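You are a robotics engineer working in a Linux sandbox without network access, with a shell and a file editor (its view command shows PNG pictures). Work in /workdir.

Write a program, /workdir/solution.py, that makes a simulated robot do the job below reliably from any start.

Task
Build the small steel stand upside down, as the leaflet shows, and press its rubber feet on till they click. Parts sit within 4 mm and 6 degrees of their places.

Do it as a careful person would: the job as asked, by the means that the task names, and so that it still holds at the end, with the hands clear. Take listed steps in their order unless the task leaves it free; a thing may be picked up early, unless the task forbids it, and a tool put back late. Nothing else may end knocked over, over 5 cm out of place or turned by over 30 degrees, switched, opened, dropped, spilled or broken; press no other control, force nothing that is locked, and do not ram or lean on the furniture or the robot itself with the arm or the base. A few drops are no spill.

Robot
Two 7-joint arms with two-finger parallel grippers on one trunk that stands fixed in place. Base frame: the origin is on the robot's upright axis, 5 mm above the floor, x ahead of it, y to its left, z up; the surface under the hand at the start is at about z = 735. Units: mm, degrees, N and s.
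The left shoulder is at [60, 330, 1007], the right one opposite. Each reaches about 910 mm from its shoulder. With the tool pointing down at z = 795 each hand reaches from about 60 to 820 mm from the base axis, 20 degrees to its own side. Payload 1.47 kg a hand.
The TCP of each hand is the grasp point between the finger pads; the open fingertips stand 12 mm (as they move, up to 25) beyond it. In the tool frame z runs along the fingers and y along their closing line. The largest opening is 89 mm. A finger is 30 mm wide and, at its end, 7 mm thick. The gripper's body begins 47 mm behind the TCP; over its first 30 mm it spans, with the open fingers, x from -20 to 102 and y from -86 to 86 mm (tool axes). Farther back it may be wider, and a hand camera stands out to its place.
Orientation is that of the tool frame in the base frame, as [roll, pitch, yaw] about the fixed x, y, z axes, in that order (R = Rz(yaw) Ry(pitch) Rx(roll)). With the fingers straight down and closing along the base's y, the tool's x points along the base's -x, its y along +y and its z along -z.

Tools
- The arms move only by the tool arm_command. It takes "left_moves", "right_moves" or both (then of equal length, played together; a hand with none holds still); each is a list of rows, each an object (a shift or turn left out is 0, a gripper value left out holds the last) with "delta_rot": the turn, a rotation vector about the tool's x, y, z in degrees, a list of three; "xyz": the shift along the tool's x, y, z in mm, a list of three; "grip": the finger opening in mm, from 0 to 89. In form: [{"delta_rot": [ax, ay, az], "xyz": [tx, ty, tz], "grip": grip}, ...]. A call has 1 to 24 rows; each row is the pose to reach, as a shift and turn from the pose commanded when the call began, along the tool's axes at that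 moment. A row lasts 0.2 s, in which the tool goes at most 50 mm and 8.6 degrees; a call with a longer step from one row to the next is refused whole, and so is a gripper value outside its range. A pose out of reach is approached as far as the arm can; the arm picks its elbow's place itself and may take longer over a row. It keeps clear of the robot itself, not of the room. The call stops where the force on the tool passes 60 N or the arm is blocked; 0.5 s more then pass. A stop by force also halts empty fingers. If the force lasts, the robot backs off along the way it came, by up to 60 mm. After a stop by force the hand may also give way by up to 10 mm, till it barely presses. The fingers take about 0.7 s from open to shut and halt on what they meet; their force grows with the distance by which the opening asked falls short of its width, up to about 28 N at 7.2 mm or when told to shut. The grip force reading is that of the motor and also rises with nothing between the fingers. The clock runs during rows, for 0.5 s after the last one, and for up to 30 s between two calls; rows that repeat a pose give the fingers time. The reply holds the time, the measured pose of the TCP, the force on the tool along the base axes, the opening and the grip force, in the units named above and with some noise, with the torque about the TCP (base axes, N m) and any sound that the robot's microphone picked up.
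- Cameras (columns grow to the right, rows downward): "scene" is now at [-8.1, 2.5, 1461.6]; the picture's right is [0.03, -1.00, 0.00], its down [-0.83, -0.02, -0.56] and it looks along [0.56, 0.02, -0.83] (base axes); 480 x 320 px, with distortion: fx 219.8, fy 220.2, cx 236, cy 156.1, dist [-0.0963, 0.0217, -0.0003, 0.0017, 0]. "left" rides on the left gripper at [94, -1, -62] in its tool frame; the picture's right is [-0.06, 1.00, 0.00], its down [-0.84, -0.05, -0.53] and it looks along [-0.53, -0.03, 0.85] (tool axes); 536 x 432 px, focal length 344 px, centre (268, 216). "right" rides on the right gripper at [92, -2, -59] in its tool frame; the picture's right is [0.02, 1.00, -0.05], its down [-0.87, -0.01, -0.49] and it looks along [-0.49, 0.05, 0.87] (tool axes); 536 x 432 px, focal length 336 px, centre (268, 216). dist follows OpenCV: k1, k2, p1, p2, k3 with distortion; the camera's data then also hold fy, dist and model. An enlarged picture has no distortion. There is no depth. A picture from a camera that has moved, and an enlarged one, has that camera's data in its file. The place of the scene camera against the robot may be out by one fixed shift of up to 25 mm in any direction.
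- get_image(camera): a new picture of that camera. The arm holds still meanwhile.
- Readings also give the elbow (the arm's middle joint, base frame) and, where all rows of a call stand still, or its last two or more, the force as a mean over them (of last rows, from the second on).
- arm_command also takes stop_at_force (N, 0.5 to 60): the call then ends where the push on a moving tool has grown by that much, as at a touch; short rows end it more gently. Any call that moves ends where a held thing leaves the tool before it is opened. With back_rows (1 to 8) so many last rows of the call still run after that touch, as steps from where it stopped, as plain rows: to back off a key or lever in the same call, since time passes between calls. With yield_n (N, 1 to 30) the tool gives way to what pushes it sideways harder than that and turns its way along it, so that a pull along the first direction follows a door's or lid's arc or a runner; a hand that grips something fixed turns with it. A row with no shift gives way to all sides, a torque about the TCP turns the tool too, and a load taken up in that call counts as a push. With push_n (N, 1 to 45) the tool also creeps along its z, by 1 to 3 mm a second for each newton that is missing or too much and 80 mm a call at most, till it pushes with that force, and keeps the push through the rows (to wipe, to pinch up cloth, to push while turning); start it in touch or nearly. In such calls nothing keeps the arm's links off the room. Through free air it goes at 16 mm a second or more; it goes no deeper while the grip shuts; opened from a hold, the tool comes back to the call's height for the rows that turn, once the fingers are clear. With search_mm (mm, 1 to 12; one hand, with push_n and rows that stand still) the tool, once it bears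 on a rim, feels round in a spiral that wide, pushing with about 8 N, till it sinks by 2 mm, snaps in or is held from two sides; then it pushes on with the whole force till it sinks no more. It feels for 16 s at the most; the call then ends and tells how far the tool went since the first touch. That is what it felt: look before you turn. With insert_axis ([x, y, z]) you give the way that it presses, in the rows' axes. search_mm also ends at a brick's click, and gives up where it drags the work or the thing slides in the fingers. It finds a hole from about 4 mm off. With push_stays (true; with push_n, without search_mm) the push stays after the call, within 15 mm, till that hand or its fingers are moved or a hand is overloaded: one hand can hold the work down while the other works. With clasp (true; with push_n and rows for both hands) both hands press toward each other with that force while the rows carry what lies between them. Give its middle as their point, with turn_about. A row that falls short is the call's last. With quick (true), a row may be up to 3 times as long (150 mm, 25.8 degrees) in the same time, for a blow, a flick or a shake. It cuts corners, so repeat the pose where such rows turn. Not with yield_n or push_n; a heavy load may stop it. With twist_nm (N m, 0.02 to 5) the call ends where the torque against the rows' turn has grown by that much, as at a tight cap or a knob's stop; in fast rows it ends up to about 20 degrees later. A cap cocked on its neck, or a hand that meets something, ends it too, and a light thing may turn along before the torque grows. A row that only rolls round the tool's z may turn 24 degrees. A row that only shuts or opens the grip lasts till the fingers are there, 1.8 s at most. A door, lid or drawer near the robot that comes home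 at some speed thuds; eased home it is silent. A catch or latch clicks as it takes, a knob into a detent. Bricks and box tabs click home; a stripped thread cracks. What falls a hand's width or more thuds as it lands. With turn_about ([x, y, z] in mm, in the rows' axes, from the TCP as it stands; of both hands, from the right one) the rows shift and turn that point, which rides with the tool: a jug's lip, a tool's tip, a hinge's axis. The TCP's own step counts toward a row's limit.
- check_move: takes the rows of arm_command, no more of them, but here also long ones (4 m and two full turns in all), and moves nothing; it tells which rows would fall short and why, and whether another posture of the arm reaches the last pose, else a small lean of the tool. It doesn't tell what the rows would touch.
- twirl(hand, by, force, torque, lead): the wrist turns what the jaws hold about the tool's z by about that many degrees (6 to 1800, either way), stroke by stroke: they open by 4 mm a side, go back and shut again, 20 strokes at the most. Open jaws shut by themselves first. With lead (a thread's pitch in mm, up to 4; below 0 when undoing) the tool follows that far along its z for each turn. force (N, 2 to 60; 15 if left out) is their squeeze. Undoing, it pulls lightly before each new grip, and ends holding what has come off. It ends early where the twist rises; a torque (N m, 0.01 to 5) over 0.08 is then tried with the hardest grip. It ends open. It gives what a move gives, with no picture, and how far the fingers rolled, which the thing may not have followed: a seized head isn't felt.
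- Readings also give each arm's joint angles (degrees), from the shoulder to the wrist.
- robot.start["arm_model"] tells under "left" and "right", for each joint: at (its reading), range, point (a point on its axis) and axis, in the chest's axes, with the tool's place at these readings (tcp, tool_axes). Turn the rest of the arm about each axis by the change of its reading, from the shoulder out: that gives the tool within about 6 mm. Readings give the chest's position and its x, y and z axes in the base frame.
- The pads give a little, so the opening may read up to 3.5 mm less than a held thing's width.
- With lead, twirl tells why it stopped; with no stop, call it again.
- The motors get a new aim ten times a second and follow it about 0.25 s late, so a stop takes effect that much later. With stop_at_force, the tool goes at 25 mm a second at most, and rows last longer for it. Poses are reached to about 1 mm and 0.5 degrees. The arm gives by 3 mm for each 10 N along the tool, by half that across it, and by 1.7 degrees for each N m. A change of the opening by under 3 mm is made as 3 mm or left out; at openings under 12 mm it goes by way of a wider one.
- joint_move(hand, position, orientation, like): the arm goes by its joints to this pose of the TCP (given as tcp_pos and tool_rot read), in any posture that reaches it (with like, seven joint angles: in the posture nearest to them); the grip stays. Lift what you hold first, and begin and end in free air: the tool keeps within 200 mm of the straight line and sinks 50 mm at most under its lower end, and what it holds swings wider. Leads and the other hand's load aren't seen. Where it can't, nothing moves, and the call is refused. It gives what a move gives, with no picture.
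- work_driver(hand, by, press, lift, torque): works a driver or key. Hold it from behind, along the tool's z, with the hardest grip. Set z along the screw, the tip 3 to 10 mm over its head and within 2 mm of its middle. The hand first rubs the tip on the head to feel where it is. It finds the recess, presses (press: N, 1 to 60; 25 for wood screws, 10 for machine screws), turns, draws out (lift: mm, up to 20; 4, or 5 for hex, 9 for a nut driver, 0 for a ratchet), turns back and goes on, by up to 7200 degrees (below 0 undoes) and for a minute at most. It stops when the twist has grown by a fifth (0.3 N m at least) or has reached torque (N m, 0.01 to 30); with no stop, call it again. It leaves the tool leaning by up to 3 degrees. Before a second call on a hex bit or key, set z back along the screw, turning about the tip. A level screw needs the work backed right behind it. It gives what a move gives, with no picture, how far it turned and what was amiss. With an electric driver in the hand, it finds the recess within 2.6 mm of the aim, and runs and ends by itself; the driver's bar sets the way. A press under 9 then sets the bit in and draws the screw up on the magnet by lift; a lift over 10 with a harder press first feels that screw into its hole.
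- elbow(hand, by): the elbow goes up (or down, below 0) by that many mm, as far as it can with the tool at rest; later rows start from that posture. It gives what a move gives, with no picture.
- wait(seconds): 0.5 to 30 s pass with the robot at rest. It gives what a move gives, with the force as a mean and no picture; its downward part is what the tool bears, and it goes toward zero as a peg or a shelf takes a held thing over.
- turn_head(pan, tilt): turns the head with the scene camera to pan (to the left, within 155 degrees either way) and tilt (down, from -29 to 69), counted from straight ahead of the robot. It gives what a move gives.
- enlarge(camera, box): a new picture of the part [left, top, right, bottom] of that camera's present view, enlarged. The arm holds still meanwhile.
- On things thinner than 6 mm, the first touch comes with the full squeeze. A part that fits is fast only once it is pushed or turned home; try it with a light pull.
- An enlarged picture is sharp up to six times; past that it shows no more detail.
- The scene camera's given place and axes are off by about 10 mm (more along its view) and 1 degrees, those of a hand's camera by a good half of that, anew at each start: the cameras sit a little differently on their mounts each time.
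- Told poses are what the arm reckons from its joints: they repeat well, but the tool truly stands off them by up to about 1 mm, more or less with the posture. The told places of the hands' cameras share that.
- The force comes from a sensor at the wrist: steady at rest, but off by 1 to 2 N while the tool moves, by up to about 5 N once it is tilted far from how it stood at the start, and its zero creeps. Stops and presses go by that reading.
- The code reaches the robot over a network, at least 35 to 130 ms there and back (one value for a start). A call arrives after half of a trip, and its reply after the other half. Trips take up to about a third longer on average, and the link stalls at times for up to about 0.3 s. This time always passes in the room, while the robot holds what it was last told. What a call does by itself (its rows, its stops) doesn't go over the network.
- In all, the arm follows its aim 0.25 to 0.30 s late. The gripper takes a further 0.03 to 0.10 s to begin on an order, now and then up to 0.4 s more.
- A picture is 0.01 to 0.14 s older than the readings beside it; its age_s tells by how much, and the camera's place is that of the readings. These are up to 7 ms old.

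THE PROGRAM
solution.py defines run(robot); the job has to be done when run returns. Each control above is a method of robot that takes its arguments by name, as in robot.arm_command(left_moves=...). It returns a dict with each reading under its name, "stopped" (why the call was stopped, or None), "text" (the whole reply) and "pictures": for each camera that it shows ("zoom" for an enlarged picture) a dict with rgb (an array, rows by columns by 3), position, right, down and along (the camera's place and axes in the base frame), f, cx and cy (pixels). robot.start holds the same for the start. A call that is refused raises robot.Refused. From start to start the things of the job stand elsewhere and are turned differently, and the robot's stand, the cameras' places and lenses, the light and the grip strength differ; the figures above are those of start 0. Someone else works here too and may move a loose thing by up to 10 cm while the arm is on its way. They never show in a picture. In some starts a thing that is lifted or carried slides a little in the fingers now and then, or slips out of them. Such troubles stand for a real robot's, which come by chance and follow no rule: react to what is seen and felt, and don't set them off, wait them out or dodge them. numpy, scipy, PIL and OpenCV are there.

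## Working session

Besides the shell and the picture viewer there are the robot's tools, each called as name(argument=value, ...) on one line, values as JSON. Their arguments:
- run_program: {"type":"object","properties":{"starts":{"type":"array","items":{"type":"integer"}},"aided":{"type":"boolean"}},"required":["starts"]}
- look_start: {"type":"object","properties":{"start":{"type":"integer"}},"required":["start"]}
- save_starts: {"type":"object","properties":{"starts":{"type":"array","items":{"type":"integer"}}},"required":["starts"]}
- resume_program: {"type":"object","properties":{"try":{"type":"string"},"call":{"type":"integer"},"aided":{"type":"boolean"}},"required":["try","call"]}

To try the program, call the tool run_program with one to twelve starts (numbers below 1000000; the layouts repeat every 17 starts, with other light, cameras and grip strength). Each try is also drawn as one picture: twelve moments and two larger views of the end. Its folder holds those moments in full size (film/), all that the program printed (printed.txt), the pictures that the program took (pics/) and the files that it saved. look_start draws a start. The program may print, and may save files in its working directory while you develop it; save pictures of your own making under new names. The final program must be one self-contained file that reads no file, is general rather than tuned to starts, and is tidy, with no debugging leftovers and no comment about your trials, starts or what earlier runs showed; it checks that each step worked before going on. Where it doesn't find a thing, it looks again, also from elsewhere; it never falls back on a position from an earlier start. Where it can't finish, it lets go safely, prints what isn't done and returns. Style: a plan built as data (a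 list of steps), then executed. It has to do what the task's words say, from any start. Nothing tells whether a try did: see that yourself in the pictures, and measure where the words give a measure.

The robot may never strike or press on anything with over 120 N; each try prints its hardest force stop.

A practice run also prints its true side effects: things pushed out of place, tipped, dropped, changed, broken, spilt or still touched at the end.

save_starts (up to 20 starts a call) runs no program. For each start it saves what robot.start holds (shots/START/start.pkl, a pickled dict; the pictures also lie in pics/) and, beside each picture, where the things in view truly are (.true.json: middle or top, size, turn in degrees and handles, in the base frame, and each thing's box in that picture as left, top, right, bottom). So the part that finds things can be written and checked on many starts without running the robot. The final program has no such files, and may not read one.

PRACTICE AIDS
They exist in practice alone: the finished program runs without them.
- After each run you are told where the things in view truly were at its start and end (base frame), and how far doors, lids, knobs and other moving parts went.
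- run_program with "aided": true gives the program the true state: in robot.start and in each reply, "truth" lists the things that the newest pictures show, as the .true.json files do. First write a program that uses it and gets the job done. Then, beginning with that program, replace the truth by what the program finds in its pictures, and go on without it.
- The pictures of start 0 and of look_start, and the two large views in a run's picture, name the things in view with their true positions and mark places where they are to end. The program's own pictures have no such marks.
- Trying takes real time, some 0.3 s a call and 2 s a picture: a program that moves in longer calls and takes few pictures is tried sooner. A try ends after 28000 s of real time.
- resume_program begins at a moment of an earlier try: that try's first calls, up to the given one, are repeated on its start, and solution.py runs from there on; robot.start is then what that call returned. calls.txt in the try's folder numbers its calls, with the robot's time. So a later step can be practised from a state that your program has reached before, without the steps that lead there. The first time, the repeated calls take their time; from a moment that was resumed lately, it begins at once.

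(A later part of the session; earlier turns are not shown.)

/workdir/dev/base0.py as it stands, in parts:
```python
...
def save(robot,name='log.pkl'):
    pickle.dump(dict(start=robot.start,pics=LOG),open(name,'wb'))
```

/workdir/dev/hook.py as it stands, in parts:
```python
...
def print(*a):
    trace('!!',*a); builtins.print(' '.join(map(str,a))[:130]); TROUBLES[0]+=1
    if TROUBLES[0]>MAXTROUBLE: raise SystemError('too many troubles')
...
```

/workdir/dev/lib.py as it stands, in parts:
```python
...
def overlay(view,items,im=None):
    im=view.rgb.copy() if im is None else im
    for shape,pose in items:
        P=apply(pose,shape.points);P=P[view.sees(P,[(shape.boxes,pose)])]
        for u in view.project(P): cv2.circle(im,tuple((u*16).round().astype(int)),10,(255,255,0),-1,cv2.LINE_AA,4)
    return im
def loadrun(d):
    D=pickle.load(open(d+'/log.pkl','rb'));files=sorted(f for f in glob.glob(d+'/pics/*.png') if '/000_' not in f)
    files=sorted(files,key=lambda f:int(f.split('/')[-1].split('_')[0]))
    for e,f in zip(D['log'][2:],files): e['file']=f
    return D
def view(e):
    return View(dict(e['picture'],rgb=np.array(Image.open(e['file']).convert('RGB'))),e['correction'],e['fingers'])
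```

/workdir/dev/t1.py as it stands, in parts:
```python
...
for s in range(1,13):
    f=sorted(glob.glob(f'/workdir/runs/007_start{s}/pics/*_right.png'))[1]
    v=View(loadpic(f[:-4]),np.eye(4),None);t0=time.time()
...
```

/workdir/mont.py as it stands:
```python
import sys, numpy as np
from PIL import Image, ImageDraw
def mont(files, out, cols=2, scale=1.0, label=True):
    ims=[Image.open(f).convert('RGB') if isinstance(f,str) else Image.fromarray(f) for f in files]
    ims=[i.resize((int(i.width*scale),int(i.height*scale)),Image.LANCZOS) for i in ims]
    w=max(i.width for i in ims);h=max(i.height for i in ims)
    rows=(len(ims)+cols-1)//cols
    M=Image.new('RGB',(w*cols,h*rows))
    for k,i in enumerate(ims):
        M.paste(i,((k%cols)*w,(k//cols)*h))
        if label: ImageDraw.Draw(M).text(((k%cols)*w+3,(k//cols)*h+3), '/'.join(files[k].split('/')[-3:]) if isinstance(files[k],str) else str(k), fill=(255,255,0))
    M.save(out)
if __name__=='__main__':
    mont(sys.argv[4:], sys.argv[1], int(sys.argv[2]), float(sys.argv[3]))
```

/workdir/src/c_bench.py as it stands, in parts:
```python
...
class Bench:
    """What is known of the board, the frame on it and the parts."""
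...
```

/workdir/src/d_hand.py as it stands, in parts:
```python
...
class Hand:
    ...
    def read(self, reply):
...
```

```bash
cd /workdir && cat src/e_plan.py src/f_job.py
```

```text
# ---------------------------------------------------------------------------- choosing grasps

PAD, TIP = 13.0, 25.0
APPROACH = 45.0
Grasp = namedtuple("Grasp", "cost pose width rolls")
Stance = namedtuple("Stance", "cost likeness tool opening")
Carry = namedtuple("Carry", "cost hand grasp pick place", defaults=(np.inf, None, None, None, None))


def likenesses(part):
    """The turns that leave a part looking the same."""
    turns = [turn(z=yaw) for yaw in range(0, 360, 180 if "rail" in part.kind else 90)]
    return turns + [part.shape.flip @ each for each in turns if part.kind == "sleeve"]


def grasps(part):
    """Poses of the tool in the part's axes, best first. The pads' middle is PAD beyond the TCP.

    A rail can also be pinched by one flange. The tool may then come in rolled, as the flange
    turns to lie flat between the pads.
    """
    top, width, options = part.shape.size[2], 2 * part.shape.boxes[0, 1, 1], []

    def add(cost, spot, width, rolls=(0,)):
        pose = shift(*spot) @ tool_down(0, lean) @ shift(z=-PAD)
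        options.append(Grasp(cost + abs(lean) / 120, pose, width, rolls))

    for lean in range(-30, 31, 10) if "rail" in part.kind else range(-60, 91, 15):
        hang = (TIP - PAD) * np.cos(np.radians(lean)) + 15 * abs(np.sin(np.radians(lean)))
        if "rail" in part.kind:
            for x in (10, -10, 30, -30):
                cost = (abs(x) - 10) / 25 + 0.2 * (x < 0) + (lean / 25) ** 2
                add(cost, (x, 0, hang + 2), width)
                add(cost + 0.7, (x, 0, hang + 5), width)
                for s in SIGNS:
                    add(cost + 2, (x, s * (width / 2 - 1.2), hang + 4), 2.4, (0, 15 * s, 30 * s))
        elif part.kind == "leg":
            add(2.0 * (lean > 30), (0, 0, top - 22), width)
        else:
            deep = top - 10 if part.kind == "sleeve" else hang + 3.5
            for x, z in itertools.product((0, -9, 9), (0, -7, 3)):
                add((abs(x) + abs(z)) / 25, (x, 0, deep + z), width)
    return sorted(options, key=lambda grasp: grasp.cost)


@functools.lru_cache(None)
def hand_solids(opening):
    return Solids([(hand_boxes(opening), np.eye(4))])


class Room:
    """The space that the hands have among the given bodies, coming straight from above."""

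    def __init__(self, bench, bodies, hands):
        self.bench, self.hands = bench, hands
        pillars = [(boxes - [[0, 0, 200 * (pose[2, 2] > 0.999)], [0, 0, 0]], pose) for boxes, pose in bodies]
        robot = [(np.array([block(70, 70, -300, 0)]), shift(*hand.shoulder)) for hand in hands]
        self.things = Solids(pillars + robot)
        table = np.array([block(2000, 2000, -100, bench.board[0, 0, 2])])
        self.ground = Solids([(bench.board, bench.frame), (table, bench.frame)])

    def crowding(self, tool, opening):
        """About 0 where the hand has plenty of room, infinite where it would touch something.

        Reaching out past the board also counts, as other things stand there.
        """
        solids = hand_solids(opening)
        finger = np.arange(len(solids.half)) < 4
        if (solids.gaps(self.ground, tool) < np.where(finger, 1.0, 8.0)).any():
            return np.inf
        gaps = np.minimum(*(solids.gaps(self.things, tool @ shift(z=-back)) for back in (0, APPROACH)))
        tight = np.clip(np.where(finger, (7 - gaps) / 6, (18 - gaps) / 14), 0, None).max()
        x, y, z = apply(inv(self.bench.frame) @ tool, corners(hand_boxes(opening))).reshape(-1, 3).T
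        ends, far_side, _ = self.bench.board[0, 1]
        overhang = np.minimum(np.maximum(abs(x) - ends - 30, y - far_side - z / 4), 2 * (280 - z)).max()
        return 1.5 * tight ** 2 + (max(overhang, 0) / 70) ** 2 if tight < 1 else np.inf

    def stances(self, part, pose, grasp, rolls, spares):
        """For each hand, the best way to meet the part at this pose by this grasp."""
        best = {hand: Stance(np.inf, None, None, None) for hand in self.hands}
        openings = sorted({max(round(grasp.width) + spare, 14) for spare in spares})
        for likeness, roll in itertools.product(likenesses(part), rolls):
            held = grasp.pose @ shift(z=TIP) @ turn(x=-roll) @ shift(z=-TIP)
            tool = pose @ likeness @ held
            strains = {hand: hand.strain(tool) + abs(roll) / 60 for hand in self.hands if tool[2, 2] < 0.05}
            strains = {hand: strain for hand, strain in strains.items() if strain < best[hand].cost}
            for opening in openings if strains else ():
                crowding = self.crowding(tool, opening) + (openings[-1] - opening) / 25
                for hand, strain in strains.items():
                    if strain + crowding < best[hand].cost:
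                        best[hand] = Stance(strain + crowding, likeness, held, opening)
        return best

    def carry(self, part, start, end):
        """The best hand and grasp for taking a part from one pose to another; its cost may be infinite."""
        best = Carry()
        for grasp in grasps(part):
            if grasp.cost > best.cost:
                break
            picks = self.stances(part, start, grasp, grasp.rolls, (20, 13, 8))
            if grasp.cost + min(pick.cost for pick in picks.values()) >= best.cost:
                continue
            for hand, place in self.stances(part, end, grasp, (0,), (14, 8)).items():
                cost = grasp.cost + picks[hand].cost + place.cost
                if cost < best.cost:
                    best = Carry(cost, hand, grasp, picks[hand], place)
        return best

    def free_spots(self, part, stance):
        """Poses on the board, well apart, where the part would lie in the clear; the nearest first."""
        bench, spots = self.bench, []
        solid = Solids([(part.shape.hull, np.eye(4))])
        for x, y, yaw in itertools.product(range(-360, 361, 20), range(-140, 101, 20), (0, 90, 180)):
            orientation = turn(z=yaw) @ stance
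            half = abs(orientation[:3, :3]) @ part.shape.size / 2
            on_board = (np.abs([x, y]) + half[:2] + 12 < bench.board[0, 1, :2]).all()
            aside = (np.abs([x, y]) - half[:2] - SPAN * bench.scale).max()
            if on_board and aside > 35:
                pose = bench.frame @ shift(x, y, half[2]) @ orientation @ shift(*-part.shape.middle)
                gap = solid.gaps(self.things, pose, 50.0)[0]
                if gap > 14:
                    spots.append((norm(pose[:3, 3] - part.middle) / 15 - gap - min(aside, 130) / 3, pose))
        apart = []
        for _, pose in sorted(spots, key=lambda spot: spot[0]):
            if all(norm(pose[:3, 3] - other[:3, 3]) > 120 or not np.allclose(pose[:3, :3], other[:3, :3])
                   for other in apart):
                apart.append(pose)
        return apart[:6]

    def detour(self, part, end, later):
        """The best way to set a part down elsewhere so that, in the room there is later, it can go to its end.

        Gives the cost, the carry and the pose where it is set down.
        """
        best = np.inf, None, None
        for stance in stances_of(part.kind)[:1 if part.upright else 2]:
            for spot in self.free_spots(part, stance):
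                second = later.carry(part, spot, end)
                first = self.carry(part, part.pose, spot) if second.cost < best[0] else Carry()
                if first.cost + second.cost < best[0]:
                    best = first.cost + second.cost, first, spot
        return best


# ---------------------------------------------------------------------------- the job

IN_FINGERS = [4, 1.5, 4, 0.5, 6, 0.5]
STANDING = [2, 2, 1, 0.7, 0.7, 3]
CLEAR_FIT = 0.4


class Job:
    """The steps of the job. One hand works at a time while the other waits at its own side."""

    def __init__(self, robot):
        self.hands = [Hand(robot, side) for side in ("right", "left")]
        self.hand = self.hands[1]
        self.bench = None
        self.clicked = set()

    def park(self):
        self.hand.travel(shift(*(self.hand.shoulder + (330, 70 * self.hand.sign, 90))) @ tool_down(0))

    def use(self, hand):
        if hand is not self.hand:
            self.park()
            self.hand = hand
        return hand

    def change_cost(self, hand):
        return 0.6 * (hand is not self.hand)

    def room(self, part, more=()):
        return Room(self.bench, [*self.bench.bodies(part), *more], self.hands)

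    # Looking

    def find_frame(self):
        """Finds the frame, and uses it to measure the kit's scale and how each camera sits on its hand."""
        hand, level = self.use(self.hands[0]), TABLE - BOARD[0][2]
        for x, y in (500, -50), (450, -220), (450, 120), (650, -50), (330, -50):
            choices = [(yaw, lean, (30 - lean) / 15) for yaw in range(0, 360, 20) for lean in (30, 15, 0)]
            hand.travel(hand.viewpoint(np.array([x, y, level]), 470, choices)[1])
            found = spot_frame(hand.look(), level)
            if found:
                break
        else:
            raise Trouble("the frame is nowhere to be seen")
        (frame, scale), shape = found, Shape(KIT["frame"], 4.0)
        for hand in self.hands:
            middle, views = frame[:3, 3] + 15 * UP, []
            ahead = heading(middle - self.use(hand).shoulder)
            for around, lean, distance in (125, 0, 350), (60, 30, 450), (0, 15, 310), (-65, -10, 370), (-130, 15, 400):
                choices = [(ahead - hand.sign * around * share, lean + more, abs(more) / 15 + 3 * (1 - share))
                           for share in (1, 0.85, 0.7, 0.5, 0.3) for more in range(-30, 31, 5)]
                hand.travel(hand.viewpoint(middle, distance, choices)[1])
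                views.append(hand.look(apply(frame, corners(shape.hull) * scale * 1.12)))
            frame, scale, hand.correction, support = calibrate(shape, frame, scale, views, 0.04)
            if support < 0.5:
                raise Trouble("the pictures of the frame do not agree")
        self.bench = Bench(frame, scale)
        for hand in self.hands:
            hand.ceiling = self.bench.level + LEG_TOP * scale + 45

    def look_at(self, point, distance=400, yaws=range(0, 360, 20), leans=(30, 15, 0)):
        """Points whichever camera is handier at a point, from above unless told otherwise."""
        choices = [(yaw, lean, abs(lean - leans[0]) / 15) for yaw in yaws for lean in leans]
        options = {hand: hand.viewpoint(point, distance, choices) for hand in self.hands}
        hand = min(options, key=lambda hand: options[hand][0] + self.change_cost(hand))
        if np.isfinite(options[hand][0]):
            self.use(hand).travel(options[hand][1])
        return self.hand

    def find_parts(self, kinds):
        """Looks for the missing parts of these kinds: where a part was last lost, then ever more widely."""
        bench = self.bench
        sweeps = [[apply(bench.frame, (x * self.hand.sign, y, 0))
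                   for k, x in enumerate(columns) for y in (rows[::-1] if k % 2 else rows)]
                  for columns, rows in ((range(-400, 401, 160), (-80, 100)), (range(-480, 481, 160), (-150, 10, 150)))]
        if bench.vacated:
            lost = np.array([*bench.vacated[-1][:2], bench.level])
            sweeps.insert(0, [lost + apply(turn(z=yaw), (70, 0, 0)) for yaw in (60, 180, 300)])
        for sweep in sweeps:
            if set(kinds) & set(bench.missing()):
                views = [self.look_at(point).look() for point in sweep]
                bench.review(views)
                for kind in bench.missing():
                    bench.find(kind, views)

    def sight(self, part, views, leeway, axes=None):
        """Corrects a part's pose by the views; tells whether they show it there."""
        pose, support = best_fit(part.shape, part.pose, views, leeway, 5, self.bench.screens(part), axes)
        if support > CLEAR_FIT:
            part.pose = pose
        return support > CLEAR_FIT

    def inspect(self, part):
        """A close look at a loose part and at what lies round it: is it still there, and which way up?"""
        bench = self.bench
        hand = self.look_at(part.middle, 300)
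        missing = bench.missing()
        bench.review([hand.look()])
        if bench.missing() != missing or part not in bench.parts:
            self.find_parts(set(bench.missing()) - set(missing))
            raise Trouble("a part was not where it had been")
        views = [hand.look(part.outline(10))]
        if not part.upright:
            for end in (0, 180):
                yaws = heading(part.pose[:, 2]) + end + np.arange(-45, 46, 15)
                views.append(self.look_at(part.middle, 340, yaws, (-5, 10)).look(part.outline(10)))
        if not self.sight(part, views, LOOSE):
            bench.forget(part)
            raise Trouble(f"the {part.kind} was not where it seemed to be")
        part.pose = max(part.pose, part.pose @ part.shape.flip,
                        key=lambda pose: evidence(part.shape, pose, views, bench.screens(part)))
        if part.upright:
            part.pose = levelled(part.pose, part.middle)

    def check_load(self):
        """Measures how the held part sits in the fingers; gives the picture."""
        hand, part = self.hand, self.hand.load
        view = hand.look(part.outline(16))
        if not self.sight(part, [view], IN_FINGERS, hand.pose @ shift(z=PAD)):
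            raise Trouble(f"the {part.kind} is not seen in the fingers")
        hand.hold(part, inv(hand.pose) @ part.pose)
        return view

    # Handling

    def pick(self, part, carry):
        hand, stance = self.use(carry.hand), carry.pick
        part.pose = part.pose @ stance.likeness
        near = part.pose @ stance.tool @ shift(z=-APPROACH)
        hand.travel(near)
        hand.grip(stance.opening)
        hand.go(near)
        if not self.sight(part, [hand.look(part.outline(10))], [3, 3, 0.5, 0.01, 0.01, 3]):
            self.bench.forget(part)
            raise Trouble(f"the {part.kind} was no longer there")
        if hand.feel(part.pose @ stance.tool, 5, 6):
            raise Trouble(f"the fingers met something on their way to the {part.kind}")
        hand.grip(0)
        if abs(hand.opening - carry.grasp.width) > 4 or hand.opening < 0.4 * carry.grasp.width:
            raise Trouble(f"the fingers did not close on the {part.kind}")
        hand.hold(part, inv(carry.grasp.pose))
        if hand.feel(shift(z=35) @ hand.pose, 5, 15):
            raise Trouble(f"the {part.kind} did not come up freely")

    def let_go(self, opening):
        hand = self.hand
        hand.load = None
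        hand.grip(opening)
        hand.go(hand.pose @ shift(z=-APPROACH), 12)

    def set_down(self, spot, stance):
        hand = self.hand
        hand.travel(spot @ stance.likeness @ inv(hand.within))
        with contextlib.suppress(Trouble):
            self.check_load()
        tool = spot @ stance.likeness @ inv(hand.within)
        hand.go(shift(z=30) @ tool)
        hand.feel(shift(z=-4) @ tool, 3, 4)
        self.let_go(stance.opening)

    def move_aside(self, part, carry, spot):
        self.pick(part, carry)
        self.set_down(spot, carry.place)

    def pairs(self, kind):
        """Shares the free seats among the loose parts so that the arm that is near a part can reach its seat."""
        bench = self.bench
        parts, free = bench.loose(kind), [n for n in range(len(SEATS[kind])) if n not in bench.seated(kind)]
        costs = np.zeros((len(parts), len(free)))
        for (i, part), (j, number) in itertools.product(enumerate(parts), enumerate(free)):
            shoulder = min((hand.shoulder for hand in self.hands), key=lambda point: norm(point - part.middle))
            seat = bench.seat(kind, number)[:3, 3]
            costs[i, j] = norm(seat - shoulder) ** 2 + 0.2 * norm(seat - part.middle) ** 2
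        return [(parts[i], free[j]) for i, j in zip(*linear_sum_assignment(costs))]

    def make_room(self):
        """Moves aside the parts that the growing stand would put out of the hands' reach."""
        bench, stand = self.bench, []
        for kind, seats in SEATS.items():
            for part, number in self.pairs(kind) if stand else ():
                seat = bench.seat(kind, number)
                now, later = (self.room(part, more).carry(part, part.pose, seat).cost for more in ((), stand))
                if later > max(now + 1.5, 3.5):
                    self.inspect(part)
                    cost, carry, spot = self.room(part).detour(part, seat, self.room(part, stand))
                    if cost < later:
                        self.move_aside(part, carry, spot)
            stand += [(bench.shapes[kind].boxes, bench.seat(kind, number)) for number in range(len(seats))]

    def fit(self, kind, count):
        """Brings the number of fitted parts of this kind up to count, taking the easiest part first."""
        bench = self.bench

        def direct(part, number):
            return self.room(part).carry(part, part.pose, bench.seat(kind, number))

        for detours in range(4):
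            if len(bench.seated(kind)) >= count:
                return
            self.find_parts([kind] * (not bench.loose(kind)))
            options = [(direct(*pair), *pair) for pair in self.pairs(kind)]
            if not options:
                raise Trouble(f"no loose {kind} is to be found")
            _, part, number = min(options, key=lambda option: option[0].cost + self.change_cost(option[0].hand))
            self.inspect(part)
            carry, room = direct(part, number), self.room(part)
            if carry.cost > 3 + 2 * detours:
                cost, first, spot = room.detour(part, bench.seat(kind, number), room)
                if cost < carry.cost + 1:
                    self.move_aside(part, first, spot)
                    continue
            if not carry.hand:
                raise Trouble(f"there is no way to grasp the {kind}")
            self.pick(part, carry)
            self.insert(part, number, carry.place)
        if len(bench.seated(kind)) < count:
            raise Trouble(f"the {kind} could not be laid ready")

    def find_mouths(self, seat, holes, views):
        """The poses of the sockets' mouths or legs' tops that go with the held part's holes."""
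        bench = self.bench
        if self.hand.load.kind == "leg":
            mouth = placed(bench.frame, np.array([*seat[:2, 3], bench.level + SOCKET_TOP * bench.scale]))
            bodies = [part.body for part in bench.parts]
            frame, support = best_fit(bench.shapes["frame"], bench.frame, views, [2, 2, 1, 0.1, 0.1, 0.3], 3.5,
                                      bodies, mouth)
            if support < CLEAR_FIT:
                raise Trouble("the socket is not to be seen")
            return [frame @ inv(bench.frame) @ mouth]
        mouths = []
        for hole in apply(seat, holes):
            leg = min(bench.seated("leg").values(), key=lambda leg: norm(leg.middle - hole))
            top = shift(z=leg.shape.size[2])
            pose, support = best_fit(bench.leg_end, leg.pose, views, STANDING, 3.5, bench.screens(leg), leg.pose @ top)
            if support < CLEAR_FIT:
                raise Trouble("the end of a leg is not to be seen")
            leg.pose = pose
            mouths.append(pose @ top)
        return mouths

    def insert(self, part, number, stance):
        """Takes the held part to its seat, threads it in or on, lets go and sees that it sits."""
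        hand, bench = self.hand, self.bench
        seat = bench.seat(part.kind, number) @ stance.likeness
        reach = (part.shape.size[0] - part.shape.size[1]) / 2
        holes = np.array([(x, 0, 0) for x in ((reach, -reach) if reach else (0,))])
        hand.travel(seat @ inv(hand.within))
        views = []
        if part.kind == "leg":
            views.append(hand.look())
        for hole, side in itertools.product(apply(seat, holes), SIGNS * (part.kind != "leg")):
            top = np.array([*hole[:2], bench.level + LEG_TOP * bench.scale])
            hand.go(hand.above(hand.peek(top, side, seat @ inv(hand.within))), high=True)
            views.append(hand.look(top + corners(np.array([block(20, 20, -20, 5)]))))
        self.check_load()
        mouths = self.find_mouths(seat, holes, views)
        if not np.isfinite(hand.strain(seat @ inv(hand.within))
                           + self.room(part).crowding(seat @ inv(hand.within), round(hand.opening))):
            raise Trouble(f"the {part.kind} has slid too far in the fingers")
        for offset in (0, 0), (0, 0), (1.5, 0), (-1.5, 0), (0, 1.5), (0, -1.5):
            hand.go(shift(z=8) @ entries(seat, holes, mouths)[0] @ inv(hand.within), 15)
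            close = self.check_load()
            mouths = self.find_mouths(seat, holes, [*views, close])
            if self.thread([entry @ shift(*offset) for entry in entries(seat, holes, mouths)], holes):
                break
        else:
            raise Trouble(f"the {part.kind} would not go on")
        end = entries(seat, holes, mouths)[-1]
        end = placed(end, np.array([*np.mean(mouths, 0)[:2, 3], seat[2, 3]]))
        hand.sounds.clear()
        if not hand.feel(shift(z=5) @ end @ inv(hand.within), 5, 10):
            hand.line_up(shift(z=4) @ end @ inv(hand.within), apply(hand.within, holes))
            hand.feel(shift(z=-1.5) @ end @ inv(hand.within), 2, 6)
        if part.pose[2, 3] - seat[2, 3] > (9 if part.kind == "foot" else 3.5):
            raise Trouble(f"the {part.kind} stuck above its seat")
        self.let_go(stance.opening)
        if not self.sight(part, [hand.look(part.outline(10))], [2, 2, 2, 1, 1, 3]):
            bench.forget(part)
            raise Trouble(f"the {part.kind} is not seen in its seat")
        if not sits(part, seat, 9 if part.kind == "foot" else 4):
            raise Trouble(f"the {part.kind} does not sit in its seat")
        part.seat = number
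        if part.kind == "foot" and hand.heard_click():
            self.clicked.add(number)

    def thread(self, entries, holes):
        """Lowers the held part's holes past the mouths, one after the other; tells whether it went."""
        hand, part = self.hand, self.hand.load
        for entry in entries:
            tool = entry @ inv(hand.within)
            hand.line_up(shift(z=3.5) @ tool, apply(hand.within, holes))
            free = hand.force[2]
            if hand.feel(shift(z=-5) @ tool, 2, 5) or hand.force[2] - free > 2:
                break
        else:
            self.check_load()
            if apply(part.pose, holes)[:, 2].max() < entries[-1][2, 3] - 2:
                return True
        hand.go(shift(z=12) @ hand.pose, 5)
        return False

    def press(self, number):
        """Presses a foot home with the shut fingertips, a little harder each time, until it clicks."""
        if number in self.clicked:
            return
        foot = self.bench.seated("foot")[number]
        top, room = apply(foot.pose, (0, 0, foot.shape.size[2])), self.room(foot)
        options = []
        for hand, yaw, lean in itertools.product(self.hands, range(0, 360, 30), (0, -8, 8, -16, 16)):
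            tool = shift(*top) @ tool_down(yaw, lean) @ shift(x=15 * np.sign(lean), z=-fingertip(0))
            cost = hand.strain(tool) + room.crowding(tool, 0) + abs(lean) / 6 + self.change_cost(hand) / 2
            options.append((cost, hand, tool))
        _, hand, tool = min(options, key=lambda option: option[0])
        self.use(hand).travel(tool)
        hand.grip(0)
        hand.go(shift(z=8) @ tool, 15)
        hand.sounds.clear()
        free = hand.force[2]
        if not hand.feel(shift(z=-10) @ tool, 3, 6):
            raise Trouble("the fingertips did not meet the foot")
        for _ in range(14):
            lacking = 51 - (hand.force[2] - free)
            if hand.heard_click() or lacking < 2:
                break
            if hand.follow(hand.path(shift(z=hand.pose[2, 3] - tool[2, 3] - min(3.0, lacking / 6)) @ tool, 2)):
                break
        hand.command([{"xyz": (hand.pose[2, :3] * up).tolist()} for up in range(8, 49, 8)])
        if not hand.heard_click():
            raise Trouble("a foot did not click")
        self.clicked.add(number)

    def recover(self):
        """Frees the hand after a mishap: what it still holds is set down, what it has lost is looked for."""
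        hand, part = self.hand, self.hand.load
        hand.command([{}] * 3)
        if part and hand.opening < 1:
            hand.load = None
            self.bench.forget(part)
        if hand.load:
            hand.feel(shift(z=min(hand.lifted(hand.pose)[2, 3] - hand.pose[2, 3], 70)) @ hand.pose, 5, 20)
            room, grasp = self.room(part), Grasp(0, inv(hand.within), hand.opening, (0,))
            options = [(spot, room.stances(part, spot, grasp, (0,), (14, 8))[hand])
                       for stance in stances_of(part.kind) for spot in room.free_spots(part, stance)]
            spot, stance = min(options, key=lambda option: option[1].cost - 3 * option[0][2, 2])
            if not np.isfinite(stance.cost):
                raise Trouble(f"there is no place to set the {part.kind} down")
            self.set_down(spot, stance)
        elif hand.squeezing:
            hand.grip(hand.opening + 12)
        hand.rise()

    def withdraw(self):
        self.park()


def entries(seat, holes, mouths):
    """For each hole, the part's pose as that hole reaches its mouth; a rail goes on one end first."""
    if len(holes) == 1:
        yaw = (heading(mouths[0][:, 0]) - heading(seat[:, 0]) + 45) % 90 - 45
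        return [placed(turn(z=yaw) @ seat, mouths[0][:3, 3])]
    first, second = (mouth[:3, 3] for mouth in mouths)
    level = turn(z=heading(first - second))
    dip = turn(y=np.degrees(8.5 / norm(first - second)))
    return [shift(*first) @ level @ dip @ shift(*-holes[0]), shift(*second) @ level @ shift(*-holes[1])]


def sits(part, seat, distance):
    """Whether a part is within that distance, and 6 degrees, of a seat."""
    off = norm(part.middle - apply(seat, part.shape.middle))
    return off < distance and min(norm(turn_of(inv(seat @ each) @ part.pose)) for each in likenesses(part)) < 6


TRIES = 7
PLAN = [
    ("find the frame", Job.find_frame),
    ("find the parts", Job.find_parts, list(SEATS)),
    ("make room for the stand", Job.make_room),
    *[(f"fit {kind} {n + 1}", Job.fit, kind, n + 1) for kind, seats in SEATS.items() for n in range(len(seats))],
    *[(f"press foot {n + 1} till it clicks", Job.press, n) for n in range(len(SEATS["foot"]))],
    ("take the hands away", Job.withdraw),
]


def run(robot):
    job = Job(robot)
    for done, (name, step, *arguments) in enumerate(PLAN):
        for _ in range(TRIES):
            try:
                step(job, *arguments)
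                break
            except (Trouble, robot.Refused) as trouble:
                print(f"{name}: {trouble}")
                with contextlib.suppress(Trouble, robot.Refused):
                    job.recover()
        else:
            print("Not done:", "; ".join(name for name, *_ in PLAN[done:]))
            return
    print("The stand is built and its feet are pressed on.")
```

```bash
cd /workdir && cat dev/hook.py dev/lib.py; ls dev runs
```

```text
# ---- dev hooks
import pickle, time, traceback, builtins
np.set_printoptions(precision=2, suppress=True, linewidth=200)
LOG=[]; TAG=['']; TRACE=open('trace.txt','w'); FITS=[]; CALLS=[0]; JOB=[]; T0=time.time(); TROUBLES=[0]
def trace(*a): builtins.print(*a,file=TRACE,flush=True)
def print(*a):
    trace('!!',*a); builtins.print(' '.join(map(str,a))[:130]); TROUBLES[0]+=1
    if TROUBLES[0]>MAXTROUBLE: raise SystemError('too many troubles')
def pp(T): return f"{T[:3,3].round(1)} z{T[:3,2].round(3)} yaw {heading(T[:,0]):.1f}"
_vinit=View.__init__
def _v(self,picture,correction,fingers):
    _vinit(self,picture,correction,fingers); self.n=len(LOG); CALLS[0]+=fingers is not None
    LOG.append(dict(picture=dict(picture,rgb=None),correction=correction,fingers=fingers,tag=TAG[-1])); trace('    pic',self.n,'f',picture['f'])
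View.__init__=_v
_read=Hand.read
def _r(self,reply):
    _read(self,reply); w,tw,b,r=self.posture(self.pose); CALLS[0]+=reply['t']>0
    trace(f"    {self.side[0]} #{CALLS[0]} t={reply['t']}",self.pose[:3,3],'tilt',swing(self.pose)[0][:2].round(1),'yaw',round(swing(self.pose)[1],1),'q',np.round(reply[self.side+'_joint angles']).astype(int),f'd{norm(w-self.shoulder):.0f} ey{self.elbow[1]:.0f}','F',self.force,'o',self.opening,[l[:90] for l in reply['text'].splitlines() if not l.startswith(('left','right','chest','head','t:','stops so','hardest'))] or '')
Hand.read=_r
def wrap(cls,name,show=lambda *a:'',after=None):
    f=getattr(cls,name)
    def g(self,*a,**k):
        TAG.append(name); trace('>',name,show(self,*a),f'(real {time.time()-T0:.0f})')
        try: out=f(self,*a,**k)
        except Trouble as e: trace('< trouble',name,e); raise
        finally: TAG.pop()
        if after: trace('<',name,after(self,out,*a))
        return out
    setattr(cls,name,g)
    for i,s in enumerate(PLAN):
        if s[1] is f: PLAN[i]=(s[0],g,*s[2:])
def sc(c): return f"cost {c.cost:.1f} {c.hand.side} w{c.grasp.width:.0f} lean {heading([-c.grasp.pose[2,2],c.grasp.pose[0,2]]):.0f} {c.grasp.pose[:3,3].round()} open {c.pick.opening}/{c.place.opening}"
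wrap(Job,'__init__',after=lambda j,o,*a:JOB.append(j))
wrap(Job,'find_frame',after=lambda j,o:f"{pp(j.bench.frame)} s {j.bench.scale:.4f} "+' '.join(f"{h.correction[:3,3]}{turn_of(h.correction)}" for h in j.hands))
wrap(Job,'fit',lambda j,*a:a)
wrap(Job,'make_room');wrap(Job,'recover');wrap(Job,'press',lambda j,n:n);wrap(Job,'set_down',lambda j,s,*a:pp(s))
wrap(Job,'inspect',lambda j,p:f"{p.kind} {p.middle}",lambda j,o,p:f"{p.middle} {pp(p.pose)}")
wrap(Job,'pick',lambda j,p,c:f"{p.kind} {sc(c)}")
wrap(Job,'insert',lambda j,p,n,s:f"{p.kind} {n}",lambda j,o,p,n,s:f"{p.kind} {n} off {p.middle-apply(j.bench.seat(p.kind,n),p.shape.middle)} tilt {angle(p.pose[:3,2],UP):.1f}")
wrap(Job,'thread',after=lambda j,o,*a:f"{j.hand.load.kind} {o}")
wrap(Job,'find_mouths',after=lambda j,o,seat,holes,v:' '.join(f"{m[:3,3]-h}" for m,h in zip(o,apply(seat,holes))))
wrap(Hand,'line_up',after=lambda h,o,t,p:(apply(h.pose,p)-apply(t,p)).round(2).tolist())
wrap(Hand,'feel',after=lambda h,o,t,*a:f"{o} {h.pose[:3,3]-t[:3,3]} {turn_of(h.pose@inv(t))}")
wrap(Bench,'find',lambda b,k,v:(FITS.append(dict(find=k,views=[x.n for x in v],parts=[(p.kind,p.pose,p.seat) for p in b.parts])),k,len(FITS)-1)[1:],lambda b,o,k,v:' '.join(f"{p.middle.round()}t{angle(p.pose[:3,2],UP):.0f}" for p in b.loose(k)))
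wrap(Bench,'forget',lambda b,p:f"{p.kind} {p.middle}")
_bf=best_fit
def best_fit(shape,pose,views,leeway,reach,bodies=(),axes=None):
    out=_bf(shape,pose,views,leeway,reach,bodies,axes);A=shift(*apply(pose,shape.middle)) if axes is None else axes;d=inv(A)@out[0]@inv(pose)@A
    kind=([k for k,s in JOB[0].bench.shapes.items() if s is shape]+['leg_end'])[0]
    FITS.append(dict(kind=kind,pose=pose,views=[v.n for v in views],leeway=leeway,reach=reach,bodies=bodies,axes=axes,out=out,tag=TAG[-1]))
    trace(f'  FIT {len(FITS)-1} {TAG[-1]} {kind} sup {out[1]:.2f} d',d[:3,3],turn_of(d),'pics',FITS[-1]['views']);return out
_run=run
def run(robot):
    try: _run(robot)
    except SystemError: pass
    except Exception: trace(traceback.format_exc()); builtins.print(traceback.format_exc()[-400:])
    finally:
        b=JOB[0].bench;pickle.dump(dict(log=LOG,fits=FITS,F=b and b.frame,s=b and b.scale),open('log.pkl','wb'))
import sys,glob,json,pickle,time
sys.path.insert(0,'/workdir')
from mont import mont
from PIL import Image
for _f in sorted(glob.glob('/workdir/src/[a-y]_*.py')): exec(compile(open(_f).read(),_f,'exec'))
np.set_printoptions(precision=2,suppress=True,linewidth=170)
def loadpic(stem):
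    p=json.load(open(stem+'.json'));p['rgb']=np.array(Image.open(stem+'.png').convert('RGB'));return p
def overlay(view,items,im=None):
    im=view.rgb.copy() if im is None else im
    for shape,pose in items:
        P=apply(pose,shape.points);P=P[view.sees(P,[(shape.boxes,pose)])]
        for u in view.project(P): cv2.circle(im,tuple((u*16).round().astype(int)),10,(255,255,0),-1,cv2.LINE_AA,4)
    return im
def loadrun(d):
    D=pickle.load(open(d+'/log.pkl','rb'));files=sorted(f for f in glob.glob(d+'/pics/*.png') if '/000_' not in f)
    files=sorted(files,key=lambda f:int(f.split('/')[-1].split('_')[0]))
    for e,f in zip(D['log'][2:],files): e['file']=f
    return D
def view(e):
    return View(dict(e['picture'],rgb=np.array(Image.open(e['file']).convert('RGB'))),e['correction'],e['fingers'])
dev:
base0.py
cal0.npy
cal0.txt
cal0b.npy
e1.py
e2.py
e2a.py
e3.py
e4.py
e5.py
fk.py
geo.py
geo2.py
geo_core.txt
hook.py
lib.py
show.py
t1.py
t2.py
t3.py
t4.py
t5.py
t6.py
t7.py
t8.py
truth.py

runs:
002_start0
004_start0
005_start0
006_start0
007_start1
007_start10
007_start11
007_start12
007_start2
007_start3
007_start4
007_start5
007_start6
007_start7
007_start8
007_start9
008_start9
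009_start9
010_start9
011_start18
011_start20
011_start24
011_start25
011_start32
012_start17
```

```bash
cd /workdir; ls runs/012_start17 runs/012_start17/film; cat dev/truth.py | head -40
```

```text
runs/012_start17:
calls.txt
film
film.png
log.pkl
pics
printed.txt
solution.py
trace.txt

runs/012_start17/film:
00_0s.png
01_23s.png
02_53s.png
03_70s.png
04_107s.png
05_135s.png
06_170s.png
07_213s.png
08_268s.png
09_316s.png
10_393s.png
11_477s.png
TRUTH={9:dict(sleeve=[(602,409,768),(719,-395,779),(611,-420,779),(723,330,779)],foot=[(579,290,769),(422,-52,769),(414,-238,769),(674,327,769)]),
18:dict(sleeve=[(650,211,761),(453,-537,768),(471,-474,779),(264,172,779)],foot=[(507,261,769),(617,-465,769),(299,-292,769),(314,5,769)]),
20:dict(sleeve=[(480,130,766),(468,-216,766),(411,-278,766),(593,351,766)],foot=[(371,225,756),(611,-458,745),(656,-273,756),(391,-25,756)]),
24:dict(sleeve=[(281,187,775),(625,-306,757),(300,-253,775),(375,405,764)],foot=[(492,338,765),(260,-64,765),(405,-437,765),(422,379,758)]),
25:dict(sleeve=[(676,68,766),(589,-397,766),(506,323,766),(355,-281,766)],foot=[(354,348,756),(692,-356,752),(616,-173,756),(572,407,749)]),
32:dict(sleeve=[(683,425,753),(582,-451,760),(500,-295,771),(453,72,771)],foot=[(734,75,762),(392,-148,760),(434,-112,762),(398,252,762)])}
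```

```bash
cd /workdir && grep -E '^!!|^< insert|^< thread|FIT|^> pick|^< line_up' runs/012_start17/trace.txt | cut -c1-170 | tail -75
```

```text
  FIT 5 inspect leg sup 0.77 d [ 0.51  0.97 -0.24] [-0.15 -0.1   0.6 ] pics [26]
> pick leg cost 0.0 right w19 lean 0 [  0.   0. 153.] open 39/33 (real 90)
  FIT 6 pick leg sup 0.79 d [-0.47  0.3  -0.32] [-0.   -0.   -0.05] pics [27]
  FIT 7 insert leg sup 0.63 d [-0.31 -0.02  3.4 ] [-0.07  0.15  0.1 ] pics [29]
  FIT 8 find_mouths frame sup 0.75 d [-0.77 -0.16 -1.25] [ 0.03 -0.03  0.18] pics [28]
  FIT 9 insert leg sup 0.58 d [ 0.22 -0.15  0.1 ] [0.07 0.05 0.04] pics [30]
  FIT 10 find_mouths frame sup 0.57 d [-0.2  -0.53 -1.36] [ 0.05 -0.02  0.16] pics [28, 30]
< line_up [[0.12, 0.11, -0.18]]
  FIT 11 thread leg sup 0.61 d [-0.06 -0.19 -0.13] [ 0.13 -0.02 -0.05] pics [31]
< thread leg True
< line_up [[-0.24, -0.11, 0.24]]
  FIT 12 insert leg sup 0.78 d [ 0.05  0.48 -0.  ] [-0.02  0.03  0.04] pics [32]
< insert leg 1 off [-0.56  0.45 -0.57] tilt 0.1
  FIT 13 inspect leg sup 0.77 d [ 0.46  0.5  -0.66] [-0.01 -0.1   0.08] pics [34]
!! fit leg 2: there is no way to grasp the leg
  FIT 14 inspect leg sup 0.79 d [-0.85  1.02 -0.76] [ 0.06 -0.31  0.94] pics [36]
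> pick leg cost 0.0 left w19 lean 0 [  0.   0. 153.] open 39/33 (real 146)
  FIT 15 pick leg sup 0.79 d [ 1.4  -1.02 -0.16] [-0.   -0.   -0.04] pics [37]
  FIT 16 insert leg sup 0.63 d [ 0.68  0.59 -0.39] [ 0.13 -0.44 -0.17] pics [39]
  FIT 17 find_mouths frame sup 0.76 d [ 0.87 -0.28  0.15] [-0.02 -0.   -0.19] pics [38]
  FIT 18 insert leg sup 0.66 d [-0.76  0.36  2.78] [-0.02  0.33  0.17] pics [40]
  FIT 19 find_mouths frame sup 0.75 d [ 1.08 -0.18  0.22] [-0.02  0.02 -0.09] pics [38, 40]
< line_up [[0.73, 0.18, -0.14]]
  FIT 20 thread leg sup 0.62 d [ 0.05 -0.26  0.24] [0.04 0.07 0.18] pics [41]
< thread leg True
< line_up [[0.36, -0.58, 0.74]]
  FIT 21 insert leg sup 0.75 d [-0.39 -0.06  0.39] [-0.07 -0.12  0.37] pics [42]
< insert leg 2 off [-0.29 -1.03 -0.17] tilt 0.1
  FIT 22 inspect leg sup 0.77 d [-0.81  0.27  0.92] [0.15 0.05 0.65] pics [44]
> pick leg cost 0.0 left w19 lean 0 [  0.   0. 153.] open 39/33 (real 208)
  FIT 23 pick leg sup 0.78 d [ 1.39 -0.06 -0.57] [-0.   -0.   -0.05] pics [45]
  FIT 24 insert leg sup 0.68 d [0.05 0.31 2.99] [ 0.11 -0.34 -0.27] pics [47]
  FIT 25 find_mouths frame sup 0.75 d [ 0.35 -0.73 -0.32] [ 0.01 -0.01 -0.02] pics [46]
  FIT 26 insert leg sup 0.67 d [-0.48  0.96  0.57] [-0.12  0.32  0.34] pics [48]
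  FIT 27 find_mouths frame sup 0.74 d [ 0.74 -1.   -0.  ] [-0.01 -0.   -0.07] pics [46, 48]
< line_up [[-1.98, 0.4, 0.12]]
  FIT 28 thread leg sup 0.63 d [ 0.14 -0.3  -0.13] [ 0.09 -0.04 -0.05] pics [49]
< thread leg True
< line_up [[0.26, 0.33, -0.37]]
  FIT 29 insert leg sup 0.65 d [ 0.29 -0.9   0.71] [-0.44  0.11 -0.19] pics [50]
< insert leg 0 off [-0.26 -1.73  0.64] tilt 0.3
  FIT 30 inspect leg sup 0.58 d [-0.29  0.63  0.01] [ 0.59  0.28 -0.16] pics [52, 53, 54]
> pick leg cost 0.0 right w19 lean 0 [  0.   0. 153.] open 39/33 (real 272)
  FIT 31 pick leg sup 0.78 d [ 0.02  0.   -0.26] [-0.   -0.    0.01] pics [55]
  FIT 32 insert leg sup 0.63 d [ 0.82 -0.2  -0.49] [-0.32  0.02  0.06] pics [57]
  FIT 33 find_mouths frame sup 0.74 d [ 0.04  0.34 -0.73] [ 0.01 -0.05  0.15] pics [56]
  FIT 34 insert leg sup 0.67 d [-0.86 -0.03  0.64] [0.04 0.16 0.02] pics [58]
  FIT 35 find_mouths frame sup 0.79 d [-0.26  0.1  -0.64] [ 0.03 -0.05  0.14] pics [56, 58]
< line_up [[0.03, 0.15, -0.04]]
  FIT 36 thread leg sup 0.63 d [ 0.35 -0.03 -0.21] [ 0.08 -0.34  0.06] pics [59]
< thread leg True
< line_up [[0.25, 0.06, -0.04]]
  FIT 37 insert leg sup 0.83 d [-0.04  0.29  0.03] [-0.01 -0.02  0.13] pics [60]
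< insert leg 3 off [-0.02  0.78 -0.82] tilt 0.1
  FIT 38 inspect long rail sup 0.66 d [-0.3   0.83 -1.75] [-0.65 -0.42  0.11] pics [62]
> pick long rail cost 0.5 right w30 lean 0 [10.  0. 27.] open 38/44 (real 317)
  FIT 39 pick long rail sup 0.56 d [-0.17 -0.02  0.51] [ 0.   -0.    0.03] pics [63]
!! fit long rail 1: the long rail did not come up freely
  FIT 40 inspect long rail sup 0.62 d [-0.36  0.83 -1.56] [-0.37 -0.46  0.13] pics [65]
> pick long rail cost 0.1 right w30 lean 0 [10.  0. 27.] open 50/44 (real 332)
  FIT 41 pick long rail sup 0.56 d [-0.23  0.32  0.39] [ 0. -0.  0.] pics [66]
  FIT 42 insert long rail sup 0.61 d [-2.22 -0.51  3.82] [-0.01  0.21 -0.1 ] pics [71]
  FIT 43 find_mouths leg_end sup 0.93 d [-0.56 -0.35 -0.28] [0.   0.02 0.03] pics [67, 68, 69, 70]
  FIT 44 find_mouths leg_end sup 0.93 d [-0.07 -1.06  0.02] [0.16 0.09 0.05] pics [67, 68, 69, 70]
  FIT 45 insert long rail sup 0.55 d [ 0.13 -0.14  0.04] [-0.14  0.19 -0.03] pics [72]
  FIT 46 find_mouths leg_end sup 0.85 d [-0.06  0.03  0.01] [-0.06 -0.05 -0.02] pics [67, 68, 69, 70, 72]
  FIT 47 find_mouths leg_end sup 0.84 d [-0.02 -0.06 -0.15] [ 0.11 -0.   -0.  ] pics [67, 68, 69, 70, 72]
< line_up [[0.3, 0.7, -0.1], [0.57, 0.7, -0.79]]
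< line_up [[-0.01, -0.07, 0.17], [0.26, -0.04, 0.19]]
  FIT 48 thread long rail sup 0.59 d [-0.09  0.33  0.04] [-0.05 -0.1  -0.  ] pics [73]
< thread long rail True
< line_up [[-0.89, 0.67, -0.24], [-0.61, 0.71, -0.58]]
  FIT 49 insert long rail sup 0.38 d [-0.49  0.03  0.04] [-0.07 -0.33  0.02] pics [74]
!! fit long rail 1: the long rail is not seen in its seat
!! fit long rail 1: the right arm stopped in row 3 (left hand): the force on the tool passed its limit at 85 N (the readings are from after the stop) (hand on the other a
```

```bash
cd /workdir && cat > dev/fitshow.py <<'EOF'
import sys
exec(open('/workdir/dev/lib.py').read())
run_=sys.argv[1]; D=loadrun('/workdir/runs/'+run_); B=Bench(D['F'],D['s'])
ims=[]
for a in sys.argv[2:]:
    if a[0]=='p':
        im=view(D['log'][int(a[1:])]).rgb.copy(); cv2.putText(im,a,(5,25),0,0.8,(255,0,255),2); ims.append(im); continue
    f=D['fits'][int(a)]
    shape=B.leg_end if f['kind']=='leg_end' else B.shapes[f['kind']]
    for n in f['views']:
        v=view(D['log'][n]); im=overlay(v,[(shape,f['out'][0])]); cv2.putText(im,f"{a} p{n} {f['tag']} {f['out'][1]:.2f}",(5,25),0,0.8,(255,0,255),2); ims.append(im)
W=max(i.shape[1] for i in ims);H=max(i.shape[0] for i in ims)
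ims=[cv2.resize(i,(W,H)) for i in ims]
cols=min(len(ims),2 if len(ims)<=4 else 3)
while len(ims)%cols: ims.append(np.zeros_like(ims[0]))
M=np.vstack([np.hstack(ims[i:i+cols]) for i in range(0,len(ims),cols)])
s=min(1,1500/M.shape[1]); Image.fromarray(cv2.resize(M,None,fx=s,fy=s,interpolation=cv2.INTER_AREA)).save('/tmp/m.png'); print(M.shape)
EOF
python3 dev/fitshow.py 012_start17 38 39 45 49
```

```text
(864, 1072, 3)
```

View /tmp/m.png

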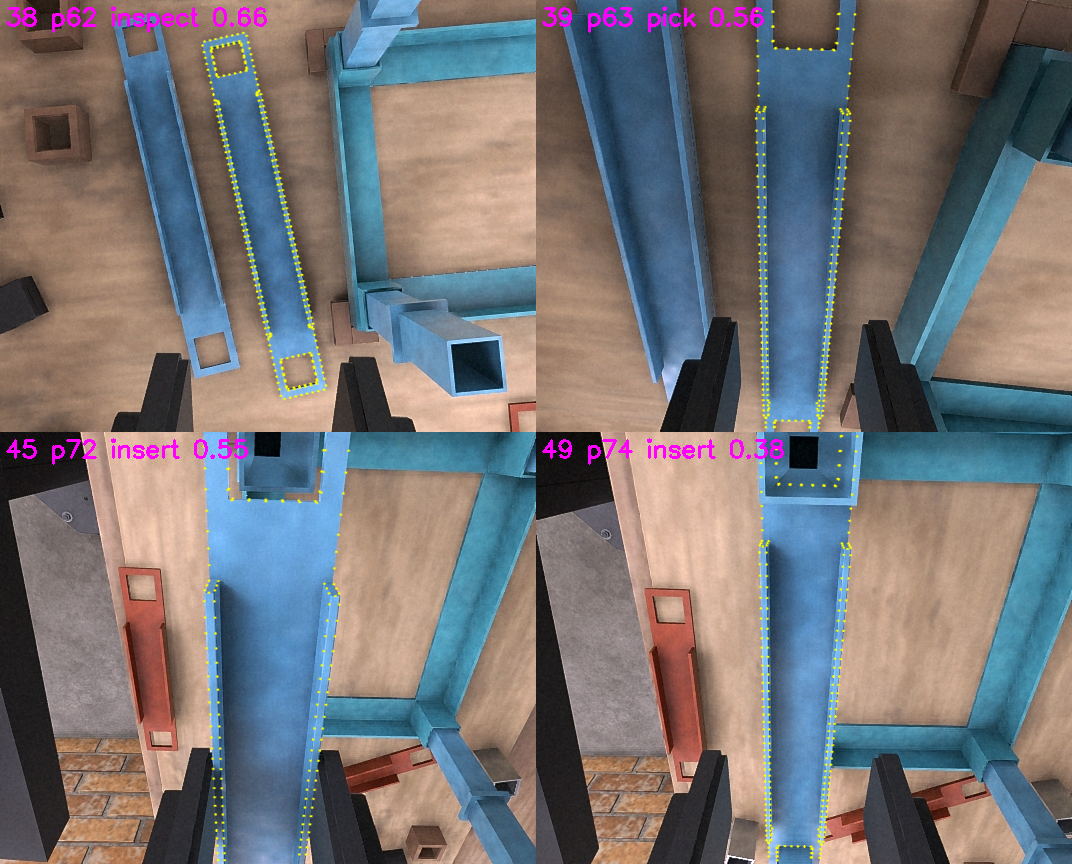

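```bash
cd /workdir && grep -A14 'FIT 27 ' runs/012_start17/trace.txt | cut -c1-150; grep -A12 'FIT 19 ' runs/012_start17/trace.txt | cut -c1-150; grep -n 'FIT 27 ' runs/012_start17/trace.txt; sed -n 1,3p runs/012_start17/calls.txt | cut -c1-200
```

```text
  FIT 27 find_mouths frame sup 0.74 d [ 0.74 -1.   -0.  ] [-0.01 -0.   -0.07] pics [46, 48]
< find_mouths [-0.91 -0.85 35.31]
> thread  (real 228)
> line_up  (real 228)
    l #150 t=231.2 [528.8  64.7 943.9] tilt [-0.3  0.3] yaw -83.8 q [ 30  14   0 103   0  63 -55] d498 ey269 F [ 0.1 -0.3 -0.6] o 18.9 
    l #151 t=232.2 [528.3  63.7 945. ] tilt [0.4 0.1] yaw -83.3 q [ 30  14   0 102   0  63 -54] d500 ey269 F [ 0.2 -0.3 -1. ] o 18.9 
    l #152 t=233.2 [529.1  64.2 944.9] tilt [-0.1 -0.1] yaw -83.3 q [ 30  14   0 103   0  63 -54] d498 ey270 F [ 0.2 -0.3 -0.7] o 18.9 
    l #153 t=234.2 [528.4  63.8 944.3] tilt [-0.3  0.3] yaw -83.8 q [ 30  14   0 103   0  63 -55] d499 ey269 F [ 0.2 -0.4 -0.7] o 18.9 
    l #154 t=235.3 [529.2  64.3 944.2] tilt [-0.1 -0.1] yaw -83.3 q [ 30  14   0 103   0  63 -54] d498 ey269 F [-0.1 -0.2 -0.9] o 18.9 
    l #155 t=236.3 [528.1  63.9 944.6] tilt [0.1 0.6] yaw -83.8 q [ 30  15   0 102   0  64 -54] d501 ey269 F [ 0.3 -0.5 -1. ] o 18.9 
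< line_up [[-1.98, 0.4, 0.12]]
> feel  (real 233)
    l #156 t=238.1 [528.9  64.2 935.4] tilt [-0.2  0.1] yaw -83.4 q [ 30  15   0 104   0  62 -54] d495 ey268 F [-0.7 -0.6 -1.2] o 18.9 
< feel False [ 0.23  0.13 -0.6 ] [-0.14 -0.02  0.14]
    pic 49 f 521.3
  FIT 19 find_mouths frame sup 0.75 d [ 1.08 -0.18  0.22] [-0.02  0.02 -0.09] pics [38, 40]
< find_mouths [-0.05 -1.09 35.21]
> thread  (real 168)
> line_up  (real 168)
    l #114 t=184.0 [375.1  46.2 943.7] tilt [-0.3  0.5] yaw -83.6 q [ 30  -7  12 129   2  59 -44] d394 ey314 F [ 0.1 -0.1 -0.9] o 18.9 
    l #115 t=185.1 [373.5  46.7 943.4] tilt [-0.  0.] yaw -83.7 q [ 30  -8  12 129   2  58 -43] d392 ey315 F [ 0.4 -0.2 -0.8] o 18.9 
    l #116 t=186.1 [375.   46.5 943.3] tilt [-0.3  0.5] yaw -83.6 q [ 30  -7  12 129   2  58 -44] d394 ey314 F [ 0.3  0.1 -0.9] o 18.9 
    l #117 t=187.1 [373.7  46.5 943. ] tilt [ 0. -0.] yaw -83.7 q [ 30  -8  12 129   2  58 -43] d392 ey314 F [ 0.4 -0.1 -1.1] o 18.9 
    l #118 t=188.1 [374.7  47.6 944.1] tilt [-0.7  0.2] yaw -83.6 q [ 30  -8  12 129   3  58 -44] d391 ey315 F [ 0.4 -0.1 -0.9] o 18.9 
    l #119 t=189.1 [374.5  46.3 943.4] tilt [ 0. -0.] yaw -83.7 q [ 30  -7  12 129   2  58 -43] d393 ey314 F [ 0.5 -0.1 -0.8] o 18.9 
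< line_up [[0.73, 0.18, -0.14]]
> feel  (real 173)
    l #120 t=190.9 [374.   46.5 935.3] tilt [ 0. -0.] yaw -83.6 q [ 30  -7  12 130   2  57 -43] d389 ey313 F [ 0.3 -0.2 -0.9] o 18.9 
261:  FIT 27 find_mouths frame sup 0.74 d [ 0.74 -1.   -0.  ] [-0.01 -0.   -0.07] pics [46, 48]
1 5.5 s arm_command
2 6.5 s arm_command
3 11.0 s arm_command
```

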